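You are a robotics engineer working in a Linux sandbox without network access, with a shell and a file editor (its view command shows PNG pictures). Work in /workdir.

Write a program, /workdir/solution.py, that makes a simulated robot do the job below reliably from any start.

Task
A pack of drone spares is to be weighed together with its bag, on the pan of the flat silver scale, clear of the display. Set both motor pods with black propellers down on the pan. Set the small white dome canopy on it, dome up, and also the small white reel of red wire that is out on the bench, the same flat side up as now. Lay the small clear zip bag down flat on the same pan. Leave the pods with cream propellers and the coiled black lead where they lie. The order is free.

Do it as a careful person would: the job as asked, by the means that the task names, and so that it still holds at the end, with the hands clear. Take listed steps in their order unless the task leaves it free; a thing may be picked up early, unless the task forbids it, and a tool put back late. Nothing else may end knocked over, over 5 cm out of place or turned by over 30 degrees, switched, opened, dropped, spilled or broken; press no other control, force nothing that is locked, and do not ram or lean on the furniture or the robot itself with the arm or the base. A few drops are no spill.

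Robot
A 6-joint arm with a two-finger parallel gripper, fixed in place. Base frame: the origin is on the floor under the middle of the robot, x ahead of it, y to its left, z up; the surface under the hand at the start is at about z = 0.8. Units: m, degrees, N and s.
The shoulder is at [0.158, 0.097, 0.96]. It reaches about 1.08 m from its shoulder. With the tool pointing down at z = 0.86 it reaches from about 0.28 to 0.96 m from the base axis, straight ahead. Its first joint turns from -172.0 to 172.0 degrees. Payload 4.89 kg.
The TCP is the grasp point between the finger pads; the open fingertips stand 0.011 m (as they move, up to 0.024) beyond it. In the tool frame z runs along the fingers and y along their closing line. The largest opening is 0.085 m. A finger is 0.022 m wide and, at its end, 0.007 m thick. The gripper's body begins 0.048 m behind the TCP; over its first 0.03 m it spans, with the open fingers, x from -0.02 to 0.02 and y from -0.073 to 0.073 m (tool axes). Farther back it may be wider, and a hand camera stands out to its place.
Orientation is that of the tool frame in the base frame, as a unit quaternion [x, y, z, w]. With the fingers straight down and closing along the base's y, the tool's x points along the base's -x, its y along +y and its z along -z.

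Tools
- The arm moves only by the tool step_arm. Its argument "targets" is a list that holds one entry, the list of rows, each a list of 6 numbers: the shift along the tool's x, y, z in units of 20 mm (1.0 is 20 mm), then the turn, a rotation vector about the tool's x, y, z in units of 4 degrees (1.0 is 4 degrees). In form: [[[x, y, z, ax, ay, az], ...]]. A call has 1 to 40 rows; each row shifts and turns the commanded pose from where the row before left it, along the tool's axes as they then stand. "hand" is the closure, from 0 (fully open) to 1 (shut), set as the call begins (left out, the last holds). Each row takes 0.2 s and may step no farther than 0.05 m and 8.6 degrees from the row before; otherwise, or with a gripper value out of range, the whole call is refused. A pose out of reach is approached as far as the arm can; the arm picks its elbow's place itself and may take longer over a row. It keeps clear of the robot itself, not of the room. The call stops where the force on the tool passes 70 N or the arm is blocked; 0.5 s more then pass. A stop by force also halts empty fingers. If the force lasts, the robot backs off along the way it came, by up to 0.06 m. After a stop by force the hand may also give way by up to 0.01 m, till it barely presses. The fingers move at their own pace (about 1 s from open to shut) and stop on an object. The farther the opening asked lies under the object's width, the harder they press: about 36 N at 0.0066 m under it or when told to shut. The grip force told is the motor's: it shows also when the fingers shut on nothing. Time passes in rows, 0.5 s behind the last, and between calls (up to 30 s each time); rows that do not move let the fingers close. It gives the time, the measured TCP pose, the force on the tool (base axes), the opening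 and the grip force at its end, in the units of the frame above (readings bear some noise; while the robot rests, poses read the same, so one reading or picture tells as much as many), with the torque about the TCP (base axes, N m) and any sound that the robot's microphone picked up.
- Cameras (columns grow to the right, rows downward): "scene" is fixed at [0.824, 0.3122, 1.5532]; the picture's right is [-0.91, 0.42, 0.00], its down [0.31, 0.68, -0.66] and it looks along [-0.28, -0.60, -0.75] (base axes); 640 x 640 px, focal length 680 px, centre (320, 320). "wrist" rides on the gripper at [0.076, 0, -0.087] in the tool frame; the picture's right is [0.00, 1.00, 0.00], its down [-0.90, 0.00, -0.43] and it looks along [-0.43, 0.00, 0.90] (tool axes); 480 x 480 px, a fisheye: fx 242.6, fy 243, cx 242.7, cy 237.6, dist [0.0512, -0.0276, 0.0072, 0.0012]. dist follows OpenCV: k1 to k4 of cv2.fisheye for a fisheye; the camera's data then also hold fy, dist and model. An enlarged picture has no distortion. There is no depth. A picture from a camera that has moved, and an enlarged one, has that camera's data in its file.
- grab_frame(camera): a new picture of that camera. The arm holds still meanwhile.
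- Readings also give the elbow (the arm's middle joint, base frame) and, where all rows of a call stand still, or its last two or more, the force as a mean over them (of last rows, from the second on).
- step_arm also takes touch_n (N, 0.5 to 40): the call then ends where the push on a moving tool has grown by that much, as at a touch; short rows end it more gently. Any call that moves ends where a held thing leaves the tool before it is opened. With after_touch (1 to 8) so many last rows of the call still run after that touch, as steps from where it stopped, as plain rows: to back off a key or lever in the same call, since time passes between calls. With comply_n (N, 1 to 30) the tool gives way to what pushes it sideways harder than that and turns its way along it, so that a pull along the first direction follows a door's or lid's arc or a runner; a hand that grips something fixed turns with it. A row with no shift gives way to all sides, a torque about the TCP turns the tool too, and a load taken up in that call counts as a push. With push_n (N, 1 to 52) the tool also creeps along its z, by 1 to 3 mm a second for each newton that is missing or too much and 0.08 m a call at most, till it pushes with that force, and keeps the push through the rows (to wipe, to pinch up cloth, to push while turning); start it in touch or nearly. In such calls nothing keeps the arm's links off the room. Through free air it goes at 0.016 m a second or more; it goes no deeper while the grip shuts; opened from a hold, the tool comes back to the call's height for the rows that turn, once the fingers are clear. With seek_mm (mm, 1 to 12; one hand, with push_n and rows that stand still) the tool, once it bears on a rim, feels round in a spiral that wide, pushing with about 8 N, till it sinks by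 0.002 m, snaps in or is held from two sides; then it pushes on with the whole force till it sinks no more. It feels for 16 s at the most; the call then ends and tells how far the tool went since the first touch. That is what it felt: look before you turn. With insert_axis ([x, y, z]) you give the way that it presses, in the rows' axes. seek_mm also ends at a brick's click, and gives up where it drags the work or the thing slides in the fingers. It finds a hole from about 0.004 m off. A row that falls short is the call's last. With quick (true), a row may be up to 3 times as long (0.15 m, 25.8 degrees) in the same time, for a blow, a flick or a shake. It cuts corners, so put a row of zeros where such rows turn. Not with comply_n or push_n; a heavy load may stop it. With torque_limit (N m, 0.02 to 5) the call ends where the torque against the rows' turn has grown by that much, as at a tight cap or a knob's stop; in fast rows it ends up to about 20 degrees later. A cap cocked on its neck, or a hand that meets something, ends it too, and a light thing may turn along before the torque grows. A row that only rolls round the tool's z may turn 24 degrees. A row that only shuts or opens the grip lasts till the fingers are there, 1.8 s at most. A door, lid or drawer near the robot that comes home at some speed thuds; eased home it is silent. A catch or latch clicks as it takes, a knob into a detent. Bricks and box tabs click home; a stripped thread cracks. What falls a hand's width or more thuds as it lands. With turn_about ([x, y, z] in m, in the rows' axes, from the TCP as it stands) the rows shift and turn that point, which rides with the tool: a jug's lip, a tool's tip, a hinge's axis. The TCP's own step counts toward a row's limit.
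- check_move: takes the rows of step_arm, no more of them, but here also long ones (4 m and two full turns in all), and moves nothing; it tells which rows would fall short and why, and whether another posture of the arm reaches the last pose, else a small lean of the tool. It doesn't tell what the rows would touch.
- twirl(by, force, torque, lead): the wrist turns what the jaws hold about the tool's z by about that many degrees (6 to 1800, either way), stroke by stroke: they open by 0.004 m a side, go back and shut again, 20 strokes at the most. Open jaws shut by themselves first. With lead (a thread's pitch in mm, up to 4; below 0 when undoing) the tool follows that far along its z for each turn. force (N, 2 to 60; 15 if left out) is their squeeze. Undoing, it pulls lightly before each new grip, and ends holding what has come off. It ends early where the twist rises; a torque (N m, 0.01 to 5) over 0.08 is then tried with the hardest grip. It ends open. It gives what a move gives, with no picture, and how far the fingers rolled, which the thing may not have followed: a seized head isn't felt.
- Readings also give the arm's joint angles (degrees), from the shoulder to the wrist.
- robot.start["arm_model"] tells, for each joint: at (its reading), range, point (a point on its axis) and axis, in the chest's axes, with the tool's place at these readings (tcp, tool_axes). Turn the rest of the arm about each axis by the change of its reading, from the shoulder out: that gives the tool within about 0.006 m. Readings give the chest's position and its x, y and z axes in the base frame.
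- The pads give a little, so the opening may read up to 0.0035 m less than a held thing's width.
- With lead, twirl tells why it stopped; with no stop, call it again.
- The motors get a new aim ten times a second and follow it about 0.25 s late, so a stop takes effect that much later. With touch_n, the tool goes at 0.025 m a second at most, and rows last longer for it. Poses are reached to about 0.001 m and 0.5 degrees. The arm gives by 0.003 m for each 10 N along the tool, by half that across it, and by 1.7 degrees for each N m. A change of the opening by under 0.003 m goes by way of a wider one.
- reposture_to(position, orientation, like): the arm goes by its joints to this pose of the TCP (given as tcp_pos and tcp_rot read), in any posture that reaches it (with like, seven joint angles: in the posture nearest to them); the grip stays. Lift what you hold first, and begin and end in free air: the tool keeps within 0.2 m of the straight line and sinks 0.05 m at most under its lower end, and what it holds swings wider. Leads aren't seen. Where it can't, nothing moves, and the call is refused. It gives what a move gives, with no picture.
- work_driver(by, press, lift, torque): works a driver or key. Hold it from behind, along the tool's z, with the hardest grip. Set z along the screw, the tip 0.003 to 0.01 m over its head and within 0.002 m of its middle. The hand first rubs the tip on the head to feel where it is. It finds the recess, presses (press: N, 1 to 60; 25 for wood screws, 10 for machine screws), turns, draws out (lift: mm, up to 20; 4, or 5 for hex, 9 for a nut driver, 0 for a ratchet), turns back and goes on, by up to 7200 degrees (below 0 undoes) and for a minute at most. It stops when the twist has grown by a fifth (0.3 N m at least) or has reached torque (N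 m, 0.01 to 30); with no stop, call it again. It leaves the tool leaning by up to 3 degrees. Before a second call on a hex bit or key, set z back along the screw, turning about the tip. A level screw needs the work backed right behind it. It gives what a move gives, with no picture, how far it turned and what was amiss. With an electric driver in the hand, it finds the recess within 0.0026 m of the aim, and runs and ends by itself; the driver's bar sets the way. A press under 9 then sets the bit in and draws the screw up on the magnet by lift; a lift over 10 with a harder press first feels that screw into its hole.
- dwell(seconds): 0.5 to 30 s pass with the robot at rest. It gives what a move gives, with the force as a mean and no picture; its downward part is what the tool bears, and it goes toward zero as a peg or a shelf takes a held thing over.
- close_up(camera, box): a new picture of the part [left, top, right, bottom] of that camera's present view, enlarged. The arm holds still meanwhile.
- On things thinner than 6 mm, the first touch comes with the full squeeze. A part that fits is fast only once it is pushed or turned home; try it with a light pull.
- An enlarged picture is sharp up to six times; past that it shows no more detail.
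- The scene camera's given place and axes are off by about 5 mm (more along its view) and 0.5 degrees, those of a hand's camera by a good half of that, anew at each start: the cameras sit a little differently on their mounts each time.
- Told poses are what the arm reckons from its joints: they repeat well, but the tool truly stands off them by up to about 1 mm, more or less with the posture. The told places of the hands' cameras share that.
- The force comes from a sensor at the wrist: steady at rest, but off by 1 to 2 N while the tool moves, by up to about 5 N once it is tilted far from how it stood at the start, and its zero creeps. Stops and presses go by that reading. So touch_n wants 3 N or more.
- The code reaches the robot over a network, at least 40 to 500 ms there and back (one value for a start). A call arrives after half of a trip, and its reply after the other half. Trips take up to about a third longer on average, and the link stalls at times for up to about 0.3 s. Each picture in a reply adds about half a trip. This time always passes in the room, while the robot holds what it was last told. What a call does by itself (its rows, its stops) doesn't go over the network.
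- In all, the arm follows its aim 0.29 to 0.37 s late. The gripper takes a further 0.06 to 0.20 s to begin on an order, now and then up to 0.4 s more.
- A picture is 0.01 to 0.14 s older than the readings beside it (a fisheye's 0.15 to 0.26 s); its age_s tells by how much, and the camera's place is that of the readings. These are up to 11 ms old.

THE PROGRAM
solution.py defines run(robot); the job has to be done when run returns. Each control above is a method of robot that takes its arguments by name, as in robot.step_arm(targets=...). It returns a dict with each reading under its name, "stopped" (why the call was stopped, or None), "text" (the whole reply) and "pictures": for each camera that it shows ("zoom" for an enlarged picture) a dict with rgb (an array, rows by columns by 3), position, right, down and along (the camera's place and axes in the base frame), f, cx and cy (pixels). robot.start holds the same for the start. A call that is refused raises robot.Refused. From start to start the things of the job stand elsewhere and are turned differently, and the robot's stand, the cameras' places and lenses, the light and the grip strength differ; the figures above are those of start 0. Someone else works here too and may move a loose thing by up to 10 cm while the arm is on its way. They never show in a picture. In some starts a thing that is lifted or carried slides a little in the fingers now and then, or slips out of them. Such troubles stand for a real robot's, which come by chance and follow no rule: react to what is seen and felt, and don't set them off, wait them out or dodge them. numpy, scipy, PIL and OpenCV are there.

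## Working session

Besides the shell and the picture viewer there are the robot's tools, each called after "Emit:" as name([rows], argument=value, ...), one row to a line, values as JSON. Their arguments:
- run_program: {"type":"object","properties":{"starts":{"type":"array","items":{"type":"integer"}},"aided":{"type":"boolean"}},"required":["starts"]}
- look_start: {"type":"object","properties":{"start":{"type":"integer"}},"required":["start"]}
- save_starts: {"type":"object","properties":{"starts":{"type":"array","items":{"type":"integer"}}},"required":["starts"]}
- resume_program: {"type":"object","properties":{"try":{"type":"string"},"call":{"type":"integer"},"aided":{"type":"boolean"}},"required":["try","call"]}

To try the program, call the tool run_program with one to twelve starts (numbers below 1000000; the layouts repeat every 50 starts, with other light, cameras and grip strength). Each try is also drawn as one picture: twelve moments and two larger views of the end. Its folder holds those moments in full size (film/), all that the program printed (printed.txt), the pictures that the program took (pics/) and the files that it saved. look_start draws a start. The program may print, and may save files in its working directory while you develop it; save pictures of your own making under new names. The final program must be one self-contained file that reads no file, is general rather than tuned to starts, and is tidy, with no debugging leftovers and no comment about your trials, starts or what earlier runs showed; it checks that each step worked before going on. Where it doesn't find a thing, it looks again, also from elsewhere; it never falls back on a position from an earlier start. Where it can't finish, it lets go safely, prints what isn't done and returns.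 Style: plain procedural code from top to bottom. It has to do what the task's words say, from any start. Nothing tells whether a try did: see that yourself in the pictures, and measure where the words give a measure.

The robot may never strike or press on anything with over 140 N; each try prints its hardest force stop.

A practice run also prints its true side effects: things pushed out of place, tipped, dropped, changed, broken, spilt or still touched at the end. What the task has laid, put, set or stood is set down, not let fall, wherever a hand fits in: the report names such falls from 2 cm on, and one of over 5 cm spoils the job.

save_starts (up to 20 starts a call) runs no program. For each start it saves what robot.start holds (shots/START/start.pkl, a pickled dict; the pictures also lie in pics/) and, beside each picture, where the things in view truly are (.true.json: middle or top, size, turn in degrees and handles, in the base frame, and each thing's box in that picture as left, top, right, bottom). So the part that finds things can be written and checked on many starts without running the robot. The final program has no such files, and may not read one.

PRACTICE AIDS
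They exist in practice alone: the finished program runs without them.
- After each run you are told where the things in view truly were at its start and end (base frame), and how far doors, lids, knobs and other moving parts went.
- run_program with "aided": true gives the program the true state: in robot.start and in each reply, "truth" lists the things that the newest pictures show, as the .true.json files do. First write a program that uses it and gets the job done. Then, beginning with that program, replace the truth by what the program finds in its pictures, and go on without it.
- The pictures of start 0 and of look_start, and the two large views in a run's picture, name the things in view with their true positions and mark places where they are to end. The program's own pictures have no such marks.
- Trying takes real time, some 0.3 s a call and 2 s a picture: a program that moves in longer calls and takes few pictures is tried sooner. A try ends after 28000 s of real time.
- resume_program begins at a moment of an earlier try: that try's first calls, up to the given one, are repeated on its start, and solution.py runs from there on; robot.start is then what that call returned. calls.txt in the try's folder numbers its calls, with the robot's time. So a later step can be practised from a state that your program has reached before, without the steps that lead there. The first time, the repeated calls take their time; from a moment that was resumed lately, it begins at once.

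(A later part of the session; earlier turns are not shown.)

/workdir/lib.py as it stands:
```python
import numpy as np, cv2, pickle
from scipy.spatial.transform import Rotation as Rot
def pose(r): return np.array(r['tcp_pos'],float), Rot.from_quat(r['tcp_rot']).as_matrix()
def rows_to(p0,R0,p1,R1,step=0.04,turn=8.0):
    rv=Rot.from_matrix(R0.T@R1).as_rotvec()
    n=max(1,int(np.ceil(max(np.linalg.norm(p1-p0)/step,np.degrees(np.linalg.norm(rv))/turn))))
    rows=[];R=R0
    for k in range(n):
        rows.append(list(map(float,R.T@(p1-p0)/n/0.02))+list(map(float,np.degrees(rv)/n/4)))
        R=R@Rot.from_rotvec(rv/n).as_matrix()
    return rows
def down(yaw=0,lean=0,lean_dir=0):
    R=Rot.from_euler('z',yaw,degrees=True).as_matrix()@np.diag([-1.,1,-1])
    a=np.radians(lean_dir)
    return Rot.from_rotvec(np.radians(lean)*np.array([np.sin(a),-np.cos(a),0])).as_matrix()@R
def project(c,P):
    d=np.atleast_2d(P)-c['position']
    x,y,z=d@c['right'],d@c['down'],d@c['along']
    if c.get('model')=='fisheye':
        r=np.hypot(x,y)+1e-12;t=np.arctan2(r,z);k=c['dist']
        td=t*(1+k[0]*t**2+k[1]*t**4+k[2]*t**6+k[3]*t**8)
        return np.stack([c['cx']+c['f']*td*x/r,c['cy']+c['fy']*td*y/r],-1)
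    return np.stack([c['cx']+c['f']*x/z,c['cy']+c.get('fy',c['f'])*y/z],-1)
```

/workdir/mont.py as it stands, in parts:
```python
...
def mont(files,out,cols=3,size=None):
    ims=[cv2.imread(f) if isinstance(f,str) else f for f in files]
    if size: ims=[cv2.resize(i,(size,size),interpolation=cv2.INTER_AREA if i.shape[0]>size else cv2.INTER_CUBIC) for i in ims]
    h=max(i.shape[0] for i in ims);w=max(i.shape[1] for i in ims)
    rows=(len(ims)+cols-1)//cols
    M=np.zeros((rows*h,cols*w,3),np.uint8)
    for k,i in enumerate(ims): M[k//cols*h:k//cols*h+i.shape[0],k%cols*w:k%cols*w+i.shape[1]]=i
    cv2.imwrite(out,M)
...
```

View /workdir/v/a.png

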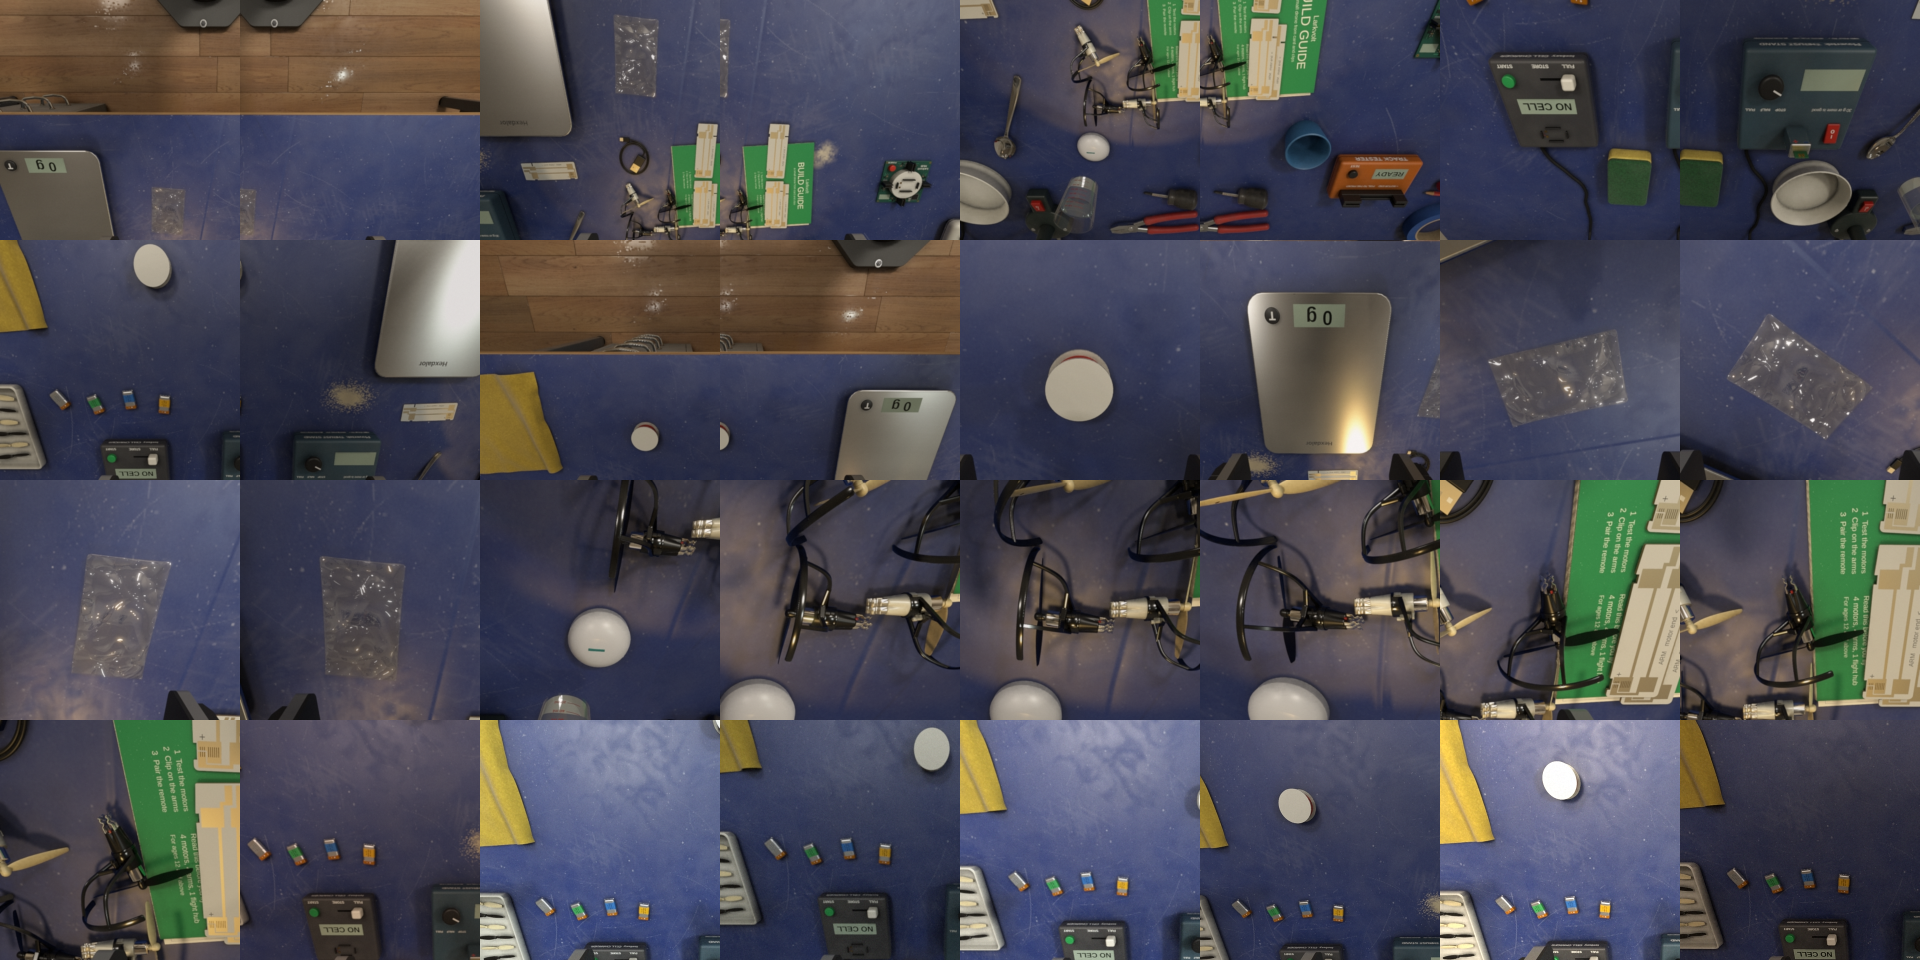

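```bash
cd /workdir && ls -la && cat src/a_base.py
```

```text
total 116
drwxr-xr-x  8 agent agent 4096 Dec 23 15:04 .
drwxr-xr-x 22 root  root  4096 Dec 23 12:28 ..
-rw-r--r--  1 agent agent  836 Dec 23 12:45 dev.py
-rw-r--r--  1 agent agent  176 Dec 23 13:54 e003.npy
-rw-r--r--  1 agent agent 1748 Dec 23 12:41 ex1.py
-rw-r--r--  1 agent agent 1466 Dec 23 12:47 ex2.py
-rw-r--r--  1 agent agent 1239 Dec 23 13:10 ex3.py
-rw-r--r--  1 agent agent 2788 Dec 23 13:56 ex4.py
-rw-r--r--  1 agent agent 1212 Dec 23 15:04 ex5.py
-rw-r--r--  1 agent agent 1264 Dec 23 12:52 exh.py
-rw-r--r--  1 agent agent  895 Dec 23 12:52 idx.py
-rw-r--r--  1 agent agent 1189 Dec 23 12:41 lib.py
-rw-r--r--  1 agent agent  622 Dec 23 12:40 mont.py
drwxr-xr-x  2 agent agent 4096 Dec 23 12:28 pics
-rw-r--r--  1 agent agent  278 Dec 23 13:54 podA.pkl
-rw-r--r--  1 agent agent  790 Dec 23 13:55 podm.py
-rw-r--r--  1 agent agent  476 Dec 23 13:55 pods.pkl
drwxr-xr-x 34 agent agent 4096 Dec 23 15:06 runs
drwxr-xr-x 42 agent agent 4096 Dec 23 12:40 shots
-rw-r--r--  1 agent agent 9824 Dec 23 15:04 solution.py
drwxr-xr-x  2 agent agent 4096 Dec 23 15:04 src
drwxr-xr-x  3 agent agent 4096 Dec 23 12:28 start0
-rw-r--r--  1 agent agent  682 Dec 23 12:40 tab.py
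-rw-r--r--  1 agent agent  553 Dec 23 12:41 tab2.py
drwxr-xr-x  2 agent agent 4096 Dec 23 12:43 v
-rw-r--r--  1 agent agent 2359 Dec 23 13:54 vis.py
"""Put two black motor pods, the canopy, the wire reel and the zip bag on the pan of the scale.

Things are found with the wrist camera. Lengths are in metres and angles in degrees.
"""
import cv2
import numpy as np
from scipy.ndimage import map_coordinates, maximum_filter
from scipy.optimize import least_squares, minimize
from scipy.spatial import cKDTree
from scipy.spatial.transform import Rotation

UP = np.array([0.0, 0.0, 1.0])
BENCH = 0.8                                 # height of the bench top
TOOL_DOWN = np.diag([-1.0, 1.0, -1.0])      # fingers down, closing along the base's y
OPEN = 0.0853
WRIST = 0.26                                # from the TCP back to the wrist's housing
WRIST_REACH = 0.86                          # comfortable distance of the wrist from the first joint
YAW_RANGE = (-150.0, 115.0)                 # turns of the hand that the last joint allows
LOOK_HEIGHT = 0.115                         # TCP over a thing for a close look
SURVEY_HEIGHT = 0.3
STILL = [[0.0] * 6]

state = {}                                  # robot, last reading, camera mount, what was seen


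# ---------------------------------------------------------------- geometry

def unit(v):
    return v / np.linalg.norm(v)


def spin(yaw):
    return Rotation.from_euler("z", yaw, degrees=True).as_matrix()


def heading(v):
    return np.degrees(np.arctan2(v[1], v[0]))


def wrap(angle):
    return (angle + 180.0) % 360.0 - 180.0


def at(p, z):
    return np.array([p[0], p[1], z], float)


def lean_to(axis):
    """The shortest turn that takes straight down to the given axis."""
    normal = np.cross(-UP, axis)
    sine = np.linalg.norm(normal)
    return Rotation.from_rotvec(normal / max(sine, 1e-9) * np.arctan2(sine, -axis[2])).as_matrix()


def tool_frame(yaw, axis=-UP):
    return lean_to(axis) @ spin(yaw) @ TOOL_DOWN


def yaw_of(frame):
    return heading((lean_to(frame[:, 2]).T @ frame @ TOOL_DOWN)[:, 0])


def reach_axis(p):
    """Tool axis at p: straight down, or leaning so that the wrist stays in reach and stays
    over the front of the bench, since lamps and shelves overhang its back."""
    base = state["first_joint"]
    wrist = np.array([min(p[0], state["wrist_limit"]), p[1]]) - base
    wrist = base + wrist * min(1.0, WRIST_REACH / np.linalg.norm(wrist))
    out = (p[:2] - wrist) / WRIST
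    out *= min(1.0, 0.6 / max(np.linalg.norm(out), 1e-9))
    return at(out, -np.sqrt(1.0 - out @ out))


# ---------------------------------------------------------------- arm and hand

def tool_pose():
    reading = state["reading"]
    return np.array(reading["tcp_pos"], float), Rotation.from_quat(reading["tcp_rot"]).as_matrix()


def finger_gap():
    return state["reading"]["finger_gap"]


def tip_length(gap):
    """How far the fingertips stand beyond the TCP at an opening."""
    return float(np.interp(gap, [0.017, 0.034, 0.051, 0.0685, OPEN], [0.0243, 0.023, 0.0205, 0.0165, 0.0106]))


def step(rows, gap=None, **options):
    """Send rows to the arm. True if they all ran."""
    if gap is not None:
        options["hand"] = float(np.interp(gap, [0.0, 0.0088, 0.0512, OPEN], [1.0, 0.9, 0.4, 0.0]))
    for first in range(0, len(rows), 40):
        state["reading"] = state["robot"].step_arm(targets=[rows[first:first + 40]], **options)
        if state["reading"]["stopped"]:
            return False
    return True


def rows_through(legs):
    """Rows for straight legs, each (position, frame, longest step), from the present pose."""
    here, frame = tool_pose()
    rows = []
    for goal, goal_frame, stride in legs:
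        start, axis, yaw, goal_yaw = here, frame[:, 2], yaw_of(frame), yaw_of(goal_frame)
        turn = np.hypot(goal_yaw - yaw, np.degrees(np.linalg.norm(goal_frame[:, 2] - axis)) * 1.3)
        count = int(max(np.linalg.norm(goal - start) / stride, turn / 7.8)) + 1
        for t in np.arange(1, count + 1) / count:
            there = start + t * (goal - start)
            turned = tool_frame(yaw + t * (goal_yaw - yaw), unit(axis + t * (goal_frame[:, 2] - axis)))
            twist = Rotation.from_matrix(frame.T @ turned).as_rotvec(degrees=True)
            rows.append(np.r_[frame.T @ (there - here) / 0.02, twist / 4.0].tolist())
            here, frame = there, turned
    return rows


def move(*legs, **options):
    return step(rows_through(legs) + STILL, **options)


def set_hand(gap, **options):
    return step(STILL * 4, gap=gap, **options)


def hover(p, yaw):
    """Take the open, empty hand to p, rising first where it is low."""
    here, frame = tool_pose()
    legs = [(p, tool_frame(yaw, reach_axis(p)), 0.045)]
    if here[2] < BENCH + LOOK_HEIGHT - 0.01:
        clear = at(here, BENCH + LOOK_HEIGHT)
        move((clear, frame, 0.02))
    move(*legs, gap=OPEN)


# ---------------------------------------------------------------- camera

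def camera_axes(camera):
    return np.stack([camera["right"], camera["down"], camera["along"]], axis=1)


def project(view, points):
    local = (points - view["position"]) @ view["axes"]
    return local[..., :2] / np.maximum(local[..., 2:], 1e-3) * view["f"] + view["centre"]


def back_project(view, pixels, z):
    rays = np.c_[(pixels - view["centre"]) / view["f"], np.ones(len(pixels))] @ view["axes"].T
    return view["position"] + rays * ((z - view["position"][2]) / rays[:, 2:])


def corrected(view, error):
    """The view with the mount's error (shift and turn, in the camera's axes) taken out."""
    axes = view["told_axes"]
    return dict(view, position=view["told_position"] + axes @ error[:3],
                axes=axes @ Rotation.from_rotvec(error[3:]).as_matrix())


def as_view(picture):
    centre = np.array([picture["cx"], picture["cy"]])
    rows, cols = np.indices(picture["rgb"].shape[:2])
    across, down = (cols - centre[0]) / picture["f"], (rows - centre[1]) / picture["f"]
    free = (down < 0.12) | ((np.abs(across) < 0.26) & (down < 0.55))    # not hidden by the open hand
    free &= np.hypot(across, down) < 1.9
    view = {"rgb": np.asarray(picture["rgb"], np.float32), "free": free.astype(np.float32),
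            "f": picture["f"], "centre": centre,
            "told_position": np.array(picture["position"]), "told_axes": camera_axes(picture)}
    return corrected(view, state["mount_error"])


def photograph(middle, half):
    """An enlarged wrist picture of the square that reaches half round the middle."""
    here, frame = tool_pose()
    lens = state["lens"]
    corners = middle + half * np.array([[1, 0, 0], [-1, 0, 0], [0, 1, 0], [0, -1, 0]]) @ spin(yaw_of(frame)).T
    local = ((corners - here) @ frame - lens["place"]) @ lens["axes"]
    off = np.linalg.norm(local[:, :2], axis=1, keepdims=True) + 1e-9
    pixels = lens["centre"] + lens["f"] * np.arctan2(off, local[:, 2:]) * local[:, :2] / off
    side = np.clip(np.ptp(pixels, axis=0).max(), 60, 320)
    corner = np.clip((pixels.min(axis=0) + pixels.max(axis=0) - side) / 2, 0, lens["size"] - side)
    box = [int(v) for v in np.r_[corner, corner + side]]
    view = as_view(state["robot"].close_up(camera="wrist", box=box)["pictures"]["zoom"])
    return dict(view, middle=np.array(middle, float), half=half)


def look_at(middle, half, yaw=0.0, shift=(0.0, 0.0), height=LOOK_HEIGHT):
    hover(middle + at(shift, height), yaw)
    return photograph(middle, half)


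def plane(middle, half, cell):
    """Points of a level square; rows run along the base's x and columns along its y."""
    ticks = np.arange(-round(half / cell), round(half / cell) + 1) * cell
    x, y = np.meshgrid(ticks, ticks, indexing="ij")
    return np.stack([x, y, np.zeros_like(x)], axis=-1) + middle


def sample(view, points, layer="rgb"):
    """What a view shows at an array of points."""
    pixels = project(view, points).astype(np.float32)
    flat = pixels.reshape(-1, pixels.shape[-2], 2)
    values = cv2.remap(view[layer], flat[..., 0], flat[..., 1], cv2.INTER_LINEAR)
    return values.reshape(points.shape[:-1] + view[layer].shape[2:])


def blur(image, sigma):
    return cv2.GaussianBlur(image, (0, 0), sigma)


def begin(robot):
    start = robot.start
    state.clear()
    state.update(robot=robot, reading=start, mount_error=np.zeros(6), scale=None, survey=[], wrist_limit=0.72,
                 first_joint=np.array(start["arm_model"]["point"][0][:2]) + start["chest position"][:2])
    here, frame = tool_pose()
    wrist = start["pictures"]["wrist"]
    state["lens"] = {"place": (wrist["position"] - here) @ frame, "axes": frame.T @ camera_axes(wrist),
                     "f": wrist["f"], "centre": np.array([wrist["cx"], wrist["cy"]]), "size": len(wrist["rgb"])}
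```

```bash
cd /workdir && cat vis.py && cat podm.py && cat dev.py && cat ex5.py && cat mont.py && nproc && free -g
```

```text
import numpy as np, cv2
from scipy.spatial.transform import Rotation as Rot
from scipy.optimize import least_squares
from lib import project
BENCH=0.8
def grid(centre,half,res,z):
    n=int(round(2*half/res)); t=(np.arange(n)-(n-1)/2)*res
    X,Y=np.meshgrid(centre[0]+t,centre[1]+t,indexing='ij')
    return np.stack([X,Y,np.full_like(X,z)],-1)
def sample(c,img,P):
    u=project(c,P.reshape(-1,3)).astype(np.float32).reshape(P.shape[0],-1,2)
    return cv2.remap(img,u[...,0],u[...,1],cv2.INTER_LINEAR)
def backproject(c,u,z):
    d=c['along']+np.outer((u[:,0]-c['cx'])/c['f'],c['right'])+np.outer((u[:,1]-c['cy'])/c['f'],c['down'])
    return c['position']+d*((z-c['position'][2])/d[:,2])[:,None]
def corrected(c,e):
    A=np.stack([c['right'],c['down'],c['along']],1); B=A@Rot.from_rotvec(e[3:]).as_matrix()
    return dict(c,position=c['position']+A@e[:3],right=B[:,0],down=B[:,1],along=B[:,2])
def calibrate(views,centre,half=0.09,res=0.0004):
    G=grid(centre,half,res,BENCH); F=[];M=[]
    for c in views:
        im=sample(c,c['rgb'],G).astype(np.float32)
        g=np.log(im.sum(2)+10); F.append(np.clip(cv2.GaussianBlur(g,(0,0),1)-cv2.GaussianBlur(g,(0,0),4),-.05,.15))
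        s=cv2.GaussianBlur(im,(0,0),2); M.append((s[...,2]>1.05*s[...,1])&(s[...,2]>40))
    T,S=24,24; pairs=[]
    for a in range(len(views)):
      for b in range(a):
        A=[];B=[]
        for i in range(T+S,len(G)-T-S,20):
          for j in range(T+S,len(G)-T-S,20):
            if M[a][i-T:i+T,j-T:j+T].mean()<.99 or M[b][i-T:i+T,j-T:j+T].mean()<.95: continue
            m=cv2.matchTemplate(F[b][i-T-S:i+T+S,j-T-S:j+T+S],F[a][i-T:i+T,j-T:j+T],cv2.TM_CCOEFF_NORMED)
            _,v,_,(x,y)=cv2.minMaxLoc(m)
            if v>.6 and 0<x<2*S and 0<y<2*S: A.append(G[i,j]);B.append(G[i+y-S,j+x-S])
        if A: pairs.append((a,b,project(views[a],np.array(A)),project(views[b],np.array(B))))
    def res_(e):
        V=[corrected(c,e) for c in views]
        return np.concatenate([(backproject(V[a],ua,BENCH)-backproject(V[b],ub,BENCH))[:,:2].ravel()/.0003 for a,b,ua,ub in pairs]+[e[:3]/.003,e[3:]/.005])
    r=least_squares(res_,np.zeros(6),loss='soft_l1',x_scale=.001)
    print([(a,b,len(u)) for a,b,u,_ in pairs],'before',np.median(abs(res_(np.zeros(6))))*.3,'after',np.median(abs(r.fun))*.3,np.round(r.x[:3]*1000,2),np.round(np.degrees(r.x[3:]),2))
    return r.x
import numpy as np, cv2
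from scipy.spatial.transform import Rotation as Rot
def polar(r,deg,z):
    r,a,z=np.broadcast_arrays(r,np.radians(deg),z); return np.stack([r*np.cos(a),r*np.sin(a),z],-1)/1000.
def along(knots,n):
    K=np.array(knots,float); t=np.linspace(0,len(K)-1,n); return np.stack([np.interp(t,np.arange(len(K)),K[:,i]) for i in range(3)],1)
def darkness(rgb,pxmm):
    v=cv2.GaussianBlur(rgb.max(2).astype(np.float32),(0,0),0.6)
    k=lambda d: cv2.getStructuringElement(cv2.MORPH_ELLIPSE,(int(d*pxmm)|1,)*2)
    v=cv2.morphologyEx(v,cv2.MORPH_OPEN,k(1.0))
    small=cv2.resize(v.astype(np.uint8),None,fx=1/pxmm,fy=1/pxmm,interpolation=cv2.INTER_AREA)
    bg=cv2.resize(cv2.medianBlur(small,51),v.shape[::-1]).astype(np.float32)
    return np.clip((0.68-v/(bg+1))/0.25,0,1)
import json,pickle,numpy as np,cv2
from lib import *
from mont import mont
def start(s): return pickle.load(open(f'shots/{s}/start.pkl','rb'))
def truth(s): return json.load(open(f'shots/{s}/pics/000_scene.true.json'))['things']
def pan(s): return np.array([t for t in truth(s) if t['name']=='bench scale pan'][0]['top'])
def ray(c,u):
    d=c['along']+(u[0]-c['cx'])/c['f']*c['right']+(u[1]-c['cy'])/c['f']*c['down']; return d/np.linalg.norm(d)
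def tri(L):
    A=np.zeros((3,3));b=np.zeros(3)
    for o,d in L:
        M=np.eye(3)-np.outer(d,d);A+=M;b+=M@o
    p=np.linalg.solve(A,b);return p,[round(float(np.linalg.norm(np.cross(p-o,d))),4) for o,d in L]
def loadpic(f):
    c=json.load(open(f+'.json'));c={k:(np.array(v) if isinstance(v,list) else v) for k,v in c.items()}
    c['rgb']=cv2.imread(f+'.png')[...,::-1].copy();return c

import pickle
def run(robot):
    begin(robot); out={}
    T=lambda n:[t for t in robot.start['truth'] if n in t['name']]
    pan=np.array(T('scale pan')[0]['top'])
    def keep(k,v): out[k]={a:(b.astype(np.uint8) if a in('rgb','free') else b) for a,b in v.items()}
    i=0
    for x,y in [(.5,0),(.74,0),(.98,0),(.98,-.48),(.74,-.48),(.5,-.48)]:
        hover(np.array([min(x-.025,.81),y,BENCH+SURVEY_HEIGHT]),0)
        for s in (-.12,.12):
            keep('survey%d'%i,photograph(np.array([x,y+s,BENCH]),0.17)); i+=1
    state['wrist_limit']=pan[0]+0.25
    keep('reel',look_at(at(T('reel')[0]['centre'],BENCH),0.08,0))
    keep('scale',look_at(pan-[.018,0,0],0.14,0,(0.0,0),0.18))
    b=at(T('zip')[0]['centre'],BENCH)
    for i,(yaw,sh) in enumerate([(70,(0,0.0)),(-60,(0,0.0)),(0,(0.0,-.04)),(0,(0,0.04))]): keep('bag%d'%i,look_at(b,0.085,yaw,sh))
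    keep('canopy',look_at(at(T('canopy')[0]['centre'],BENCH),0.08,0))
    for k,p in enumerate([pan+[0.272,0.178,-0.018],pan+[0.205,0.228,-0.018]]):
      for i,sh in enumerate([(0.0,-0.075),(0.02,0),(0.0,0.075)]): keep('pod%d%d'%(k,i),look_at(p+[0,0,.01],0.06,0,sh,0.105))
    out['truth']=robot.start['truth']
    pickle.dump(out,open('views.pkl','wb'))
import sys,cv2,numpy as np
def mont(files,out,cols=3,size=None):
    ims=[cv2.imread(f) if isinstance(f,str) else f for f in files]
    if size: ims=[cv2.resize(i,(size,size),interpolation=cv2.INTER_AREA if i.shape[0]>size else cv2.INTER_CUBIC) for i in ims]
    h=max(i.shape[0] for i in ims);w=max(i.shape[1] for i in ims)
    rows=(len(ims)+cols-1)//cols
    M=np.zeros((rows*h,cols*w,3),np.uint8)
    for k,i in enumerate(ims): M[k//cols*h:k//cols*h+i.shape[0],k%cols*w:k%cols*w+i.shape[1]]=i
    cv2.imwrite(out,M)
if __name__=='__main__':
    mont(sys.argv[4:],sys.argv[1],int(sys.argv[2]),int(sys.argv[3]) or None)
2
               total        used        free      shared  buff/cache   available
Mem:               3           0           3           0           0           3
Swap:              0           0           0
```

View /workdir/start0/pics/000_scene.png

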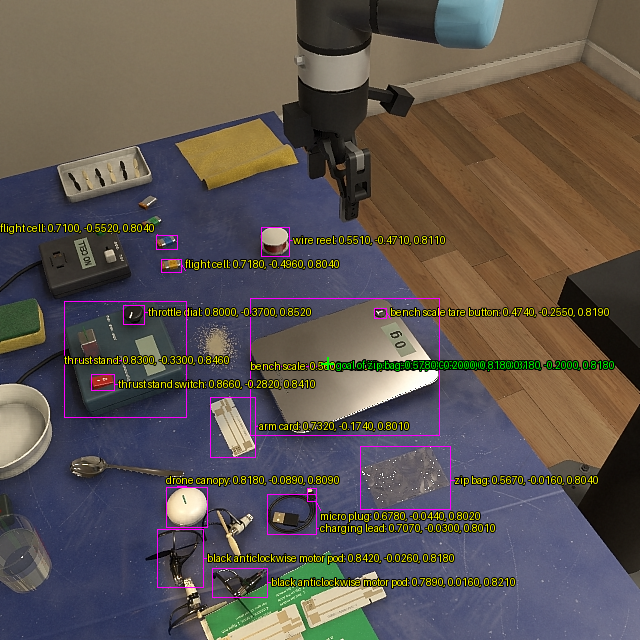

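```bash
cd /workdir && cat > tv.py <<'EOF'
import pickle,sys,glob,time,numpy as np,cv2
from mont import mont
STARTS=[4,12,13,16,18,21,30,33,55,77]
def load(s,run='011'):
    V=pickle.load(open(f'runs/{run}_start{s}/views.pkl','rb'))
    T=V.pop('truth')
    for v in V.values():
        v['rgb']=v['rgb'].astype(np.float32); v['free']=v['free'].astype(np.float32)
    return V,T
def th(T,n): return [t for t in T if n in t['name']]
def bgr(x): return np.clip(x,0,255).astype(np.uint8)[...,::-1].copy()
EOF
python3 - <<'EOF'
from tv import *
V,T=load(4)
print(list(V)); print(V['reel']['rgb'].shape)
for t in T: print(t)
mont([bgr(v['rgb']) for v in V.values()],'v/all4.png',7,280)
EOF
```

```text
['survey0', 'survey1', 'survey2', 'survey3', 'survey4', 'survey5', 'survey6', 'survey7', 'survey8', 'survey9', 'survey10', 'survey11', 'reel', 'scale', 'bag0', 'bag1', 'bag2', 'bag3', 'canopy', 'pod00', 'pod01', 'pod02', 'pod10', 'pod11', 'pod12']
(480, 480, 3)
{'name': 'black anticlockwise motor pod', 'centre': [0.942, -0.076, 0.818], 'size': [0.041, 0.058, 0.046], 'yaw': 178.0, 'tilt': 95, 'foot_top_z': [0.78, 0.855]}
{'name': 'bench scale pan', 'top': [0.678, -0.25, 0.818], 'size': [0.146, 0.14], 'yaw': -90.0}
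{'name': 'black anticlockwise motor pod', 'centre': [0.889, -0.034, 0.821], 'size': [0.043, 0.042, 0.046], 'yaw': 87.0, 'tilt': 91, 'foot_top_z': [0.797, 0.844]}
{'name': 'drone canopy', 'centre': [1.02, -0.04, 0.809], 'size': [0.047, 0.045, 0.018], 'yaw': 95.0, 'tilt': 0, 'foot_top_z': [0.8, 0.819]}
{'name': 'wire reel', 'centre': [0.681, -0.388, 0.811], 'size': [0.044, 0.044, 0.022], 'yaw': -163.0, 'tilt': 0, 'foot_top_z': [0.8, 0.822]}
{'name': 'zip bag', 'centre': [0.666, -0.067, 0.804], 'corners': [[0.715, -0.042, 0.805], [0.622, -0.033, 0.805], [0.616, -0.091, 0.806], [0.71, -0.1, 0.804]], 'top_z': 0.808, 'own_corners': [[0.622, -0.033, 0.805], [0.616, -0.091, 0.806], [0.71, -0.1, 0.804], [0.715, -0.042, 0.805]], 'lies_open': 1.0}
{'name': 'bench scale tare button', 'centre': [0.574, -0.305, 0.819], 'handles': [[0.574, -0.305, 0.821]], 'moves': 'slides', 'axis': [0.0, 0.0, -1.0], 'now': -0.0, 'shut_open': [0.0, 0.002]}
{'name': 'bench scale', 'centre': [0.66, -0.25, 0.809], 'size': [0.17, 0.22, 0.018], 'yaw': -90.0, 'tilt': 0, 'foot_top_z': [0.8, 0.818]}
```

View /workdir/v/all4.png

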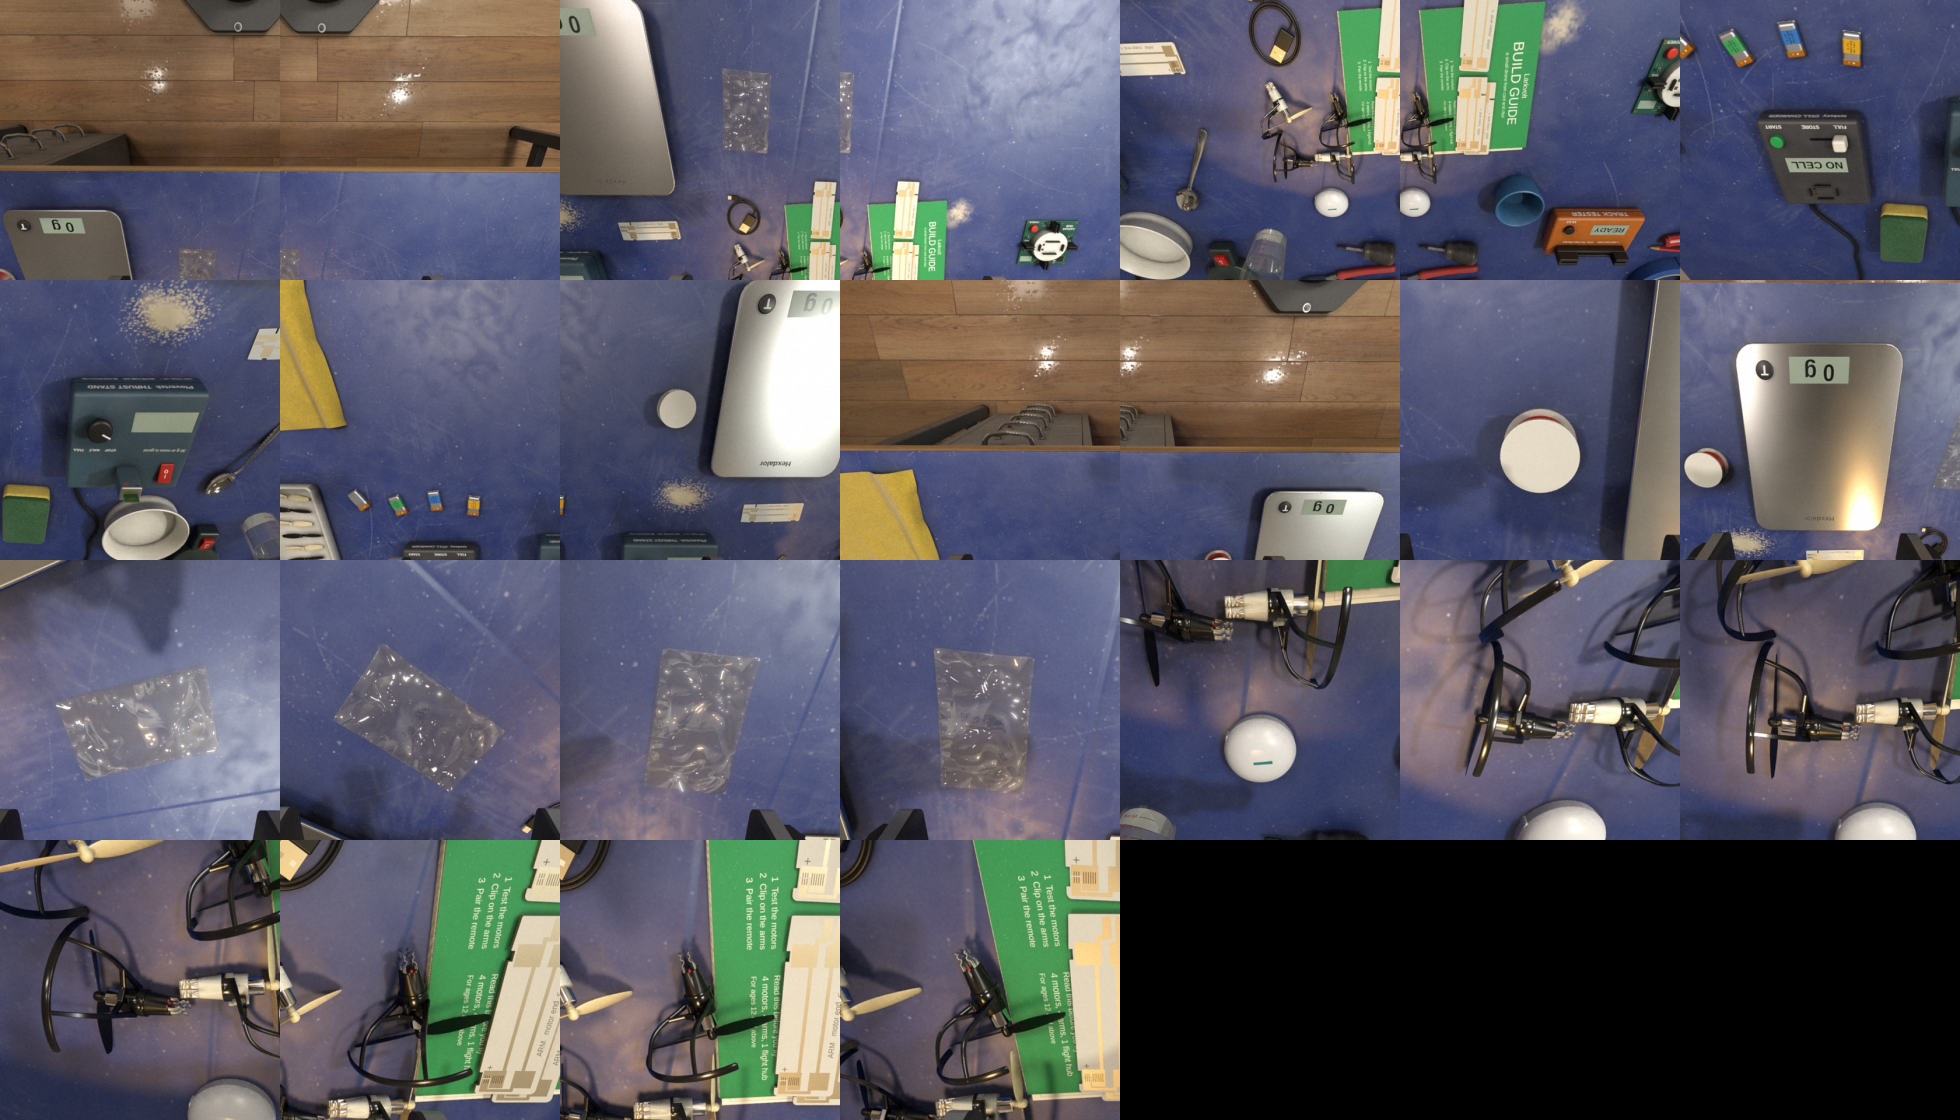

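```bash
cd /workdir && ls runs/009_start0/pics/*.png | head -40; ls runs; python3 mont.py v/pan9.png 4 480 $(ls runs/009_start0/pics/*zoom*.png); cat ex4.py; cat exh.py; cat ex3.py
```

```text
runs/009_start0/pics/000_scene.png
runs/009_start0/pics/000_wrist.png
runs/009_start0/pics/009_scene.png
runs/009_start0/pics/010_zoom.png
runs/009_start0/pics/022_scene.png
runs/009_start0/pics/023_zoom.png
runs/009_start0/pics/025_wrist.png
runs/009_start0/pics/026_zoom.png
runs/009_start0/pics/039_scene.png
runs/009_start0/pics/040_zoom.png
runs/009_start0/pics/042_wrist.png
runs/009_start0/pics/043_zoom.png
runs/009_start0/pics/056_scene.png
runs/009_start0/pics/057_zoom.png
runs/009_start0/pics/059_wrist.png
runs/009_start0/pics/060_zoom.png
runs/009_start0/pics/074_scene.png
runs/009_start0/pics/075_zoom.png
runs/009_start0/pics/077_wrist.png
runs/009_start0/pics/078_zoom.png
runs/009_start0/pics/087_wrist.png
runs/009_start0/pics/088_zoom.png
runs/009_start0/pics/089_scene.png
runs/009_start0/pics/090_zoom.png
003_start0
004_start0
005_start0
005_start1
005_start2
005_start3
005_start4
005_start5
006_start0
006_start22
006_start3
006_start8
007_start0
007_start3
007_start8
008_start0
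008_start3
009_start0
010_start13
010_start16
010_start21
010_start4
011_start12
011_start13
011_start16
011_start18
011_start21
011_start30
011_start33
011_start4
011_start55
011_start77
def tip(g): return float(np.interp(g,[0,0.017,0.034,0.051,0.0685,0.0853],[0.0243,0.0243,0.023,0.0205,0.0165,0.0106]))
def Rz(a): return Rot.from_euler('z',a,degrees=True).as_matrix()
def run(robot):
    S['robot']=robot;S['r']=robot.start
    pan=np.array(tr(S['r'],'scale pan')[0]['top']); off=pan-[0.578,-0.2,0.818]; Z=np.array([0,0,1.])
    # bag
    t=tr(S['r'],'zip')[0]; C=np.array(t['own_corners']); i=1
    c=C[i]; e1=C[(i+1)%4]-c; e2=C[i-1]-c; e1[2]=e2[2]=0
    n=e1/np.linalg.norm(e1)+e2/np.linalg.norm(e2); n/=np.linalg.norm(n)
    yaw=(np.degrees(np.arctan2(n[1],n[0]))-90+90)%180-90; R=down(yaw); b=np.array(t['centre'])
    for gap,d in [(10,14),(12,16),(16,14),(20,10)]:
        g=c+d*n/1000
        go([g[0],g[1],0.835],R,hand=H(gap/1000)); go([g[0],g[1],0.81],R,0.003,touch_n=3); hand(1.0,5,push_n=10); rep('pinch %d'%gap)
        go([g[0],g[1],0.835],R,0.01)
        if S['r']['finger_gap']>0.0006: break
    go([g[0],g[1],0.92],R,0.02); bag('lift')
    q=pan+[-0.04,0.026,0]+Rz(95.5)@(g-b); R=Rz(95.5)@R
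    go([q[0],q[1],0.92],R,0.03); bag('carried',zoom(pan+Z*.03,60,'scene'))
    go([q[0],q[1],0.85],R,0.01); go([q[0],q[1],0.83],R,0.003,touch_n=3); hand(H(gap/1000+.002),4,push_n=4); go([q[0],q[1],0.9],R,0.01); bag('end')
    def move(name,g,R,gap,close,q,turn,lift):
        go(g+Z*0.07,R,hand=H(gap)); go(g+Z*.02,R); go(g,R,0.005); rep(name+' at')
        hand(H(close),5); rep('grip'); zoom(g,50,'scene')
        go(g+Z*lift,R,0.015); rep('lift'); print(tr(S['r'],name))
        zoom(g+Z*(lift-.03),110)
        R=Rz(turn)@R
        go(q+Z*(lift-.018),R,0.03); go(q+Z*0.006,R,0.01); go(q-Z*.003,R,0.002,touch_n=3); rep('put %.4f'%q[2])
        hand(H(gap),4); go(q+Z*.06,R,0.015); print(tr(S['r'],name))
    p=np.array(tr(robot.start,'reel')[0]['centre']); g=np.r_[p[:2],0.802+tip(.044)]
    move('reel',g,down(90),0.058,0.036,np.r_[pan[:2]+[-0.046,-0.049],g[2]+.018],0,0.04)
    p=np.array(tr(robot.start,'canopy')[0]['centre']); g=np.r_[p[:2],0.801+tip(.045)]
    move('canopy',g,down(90),0.058,0.040,np.r_[pan[:2]+[0.016,0],g[2]+.018],-90,0.04)
    for t,Rp,v in [([0.8504,-0.0225,0.8078],[[-0.63,-0.769,-0.11],[-0.02,0.158,-0.987],[0.777,-0.62,-0.115]],-0.037),([0.783,0.0281,0.8074],[[0.227,0.204,0.952],[-0.635,-0.711,0.303],[0.739,-0.673,-0.032]],0.040)]:
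        t=np.array(t)+off;Rp=Rot.from_matrix(Rp).as_matrix(); a=Rp[:,2]
        ph=np.radians(-55); p=t+Rp@[.033*np.cos(ph),.033*np.sin(ph),.024]
        z=-Z+a*a[2]; z/=np.linalg.norm(z); y=a if a[1]>0 else -a
        R=np.stack([np.cross(y,z),y,z],1); g=p+z*(0.009-0.0243)
        turn=-np.degrees(np.arctan2(a[1],a[0]))
        q=np.r_[pan[:2]+[0.042,v],t[2]+.018]+Rz(turn)@(g-t)
        move('black',g,R,0.016,0,q,turn,0.05)
    go(pan+[0.05,0,0.14],down()); zoom(pan,130); zoom(pan,60,'scene')
S={}
def step(rows,**k):
    S['r']=S['robot'].step_arm(targets=[rows],**k); return S['r']
def rep(tag):
    r=S['r']; print(tag,r['tcp_pos'],'gap',r['finger_gap'],'grip',r['grip_force'],'F',r.get('mean force',r['ft_force']),r['stopped'],r['time_s'])
def go(p,R,st=0.04,**k):
    p0,R0=pose(S['r']); rows=rows_to(p0,R0,np.array(p,float),R,st)+([] if 'touch_n' in k else [[0]*6]*2)
    while rows:
        step(rows[:40],**k); rows=rows[40:]
        if S['r']['stopped']: break
def hand(h,n=3,**k): step([[0]*6]*n,hand=h,**k)
def zoom(P,half,cam='wrist'):
    c=S['robot'].grab_frame(camera=cam)['pictures'][cam]
    u=project(c,np.array(P))[0]
    r=S['robot'].close_up(camera=cam,box=[int(u[0]-half),int(u[1]-half),int(u[0]+half),int(u[1]+half)])
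    return r
def tr(r,name): return [{k:v for k,v in t.items() if k!='box'} for t in r['truth'] if name in t['name']]
def H(gap): return float(np.clip(np.interp(gap,[0,0.0088,0.0172,0.0252,0.0344,0.0424,0.0512,0.0685,0.0853],[1,.9,.8,.7,.6,.5,.4,.2,0]),0,1))
def bag(tag,r=None):
    t=tr(r or S['r'],'zip')
    if t: t=t[0]; print('  ',tag,t['centre'],'top',t['top_z'],'open',t['lies_open'],'cz',[c[2] for c in t['own_corners']],'gap',S['r']['finger_gap'],'z',S['r']['tcp_pos'][2])
    else: print('  ',tag,'none')
def run(robot):
    S['robot']=robot;S['r']=robot.start
    s=IDX[tuple(robot.start['tcp_pos'][:2])]
    zoom([0.567,-0.016,0.81],45,'scene')
    for i in {0:[0,2,1,3],3:[2,3,0,1]}[s]:
      miss=[]
      for gap,d in [(g,d) for g in [6,8,10,12,14,16] for d in {0:[8,12,16,20],3:[22,18,14,10]}[s]]:
        t=tr(S['r'],'zip')[0]; C=np.array(t['own_corners']); 
        c=C[i]; e1=C[(i+1)%4]-c; e2=C[i-1]-c; e1[2]=e2[2]=0
        n=e1/np.linalg.norm(e1)+e2/np.linalg.norm(e2); n/=np.linalg.norm(n)
        g=c+d*n/1000; yaw=(np.degrees(np.arctan2(n[1],n[0]))-90+90)%180-90
        R=down(yaw); b=np.array(t['centre'])
        if not miss: go([g[0],g[1],0.86],R)
        go([g[0],g[1],0.835],R,hand=H(gap/1000))
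        go([g[0],g[1],0.81],R,0.003,touch_n=3)
        hand(1.0,4,push_n=4)
        go([g[0],g[1],0.835],R,0.01)
        if S['r']['finger_gap']<0.0006: miss.append((gap,d)); continue
        go([g[0],g[1],0.885],R,0.01)
        print('corner',i,'got',gap,d,'missed',len(miss),'before',t['lies_open'],t['top_z'])
        bag('lift')
        go([g[0],g[1],0.81],R,0.003,touch_n=3)
        hand(H(gap/1000+0.002),4,push_n=4)
        go([g[0],g[1],0.86],R,0.005); 
        bag('end',zoom([b[0],b[1],0.81],45,'scene'))
        break
```

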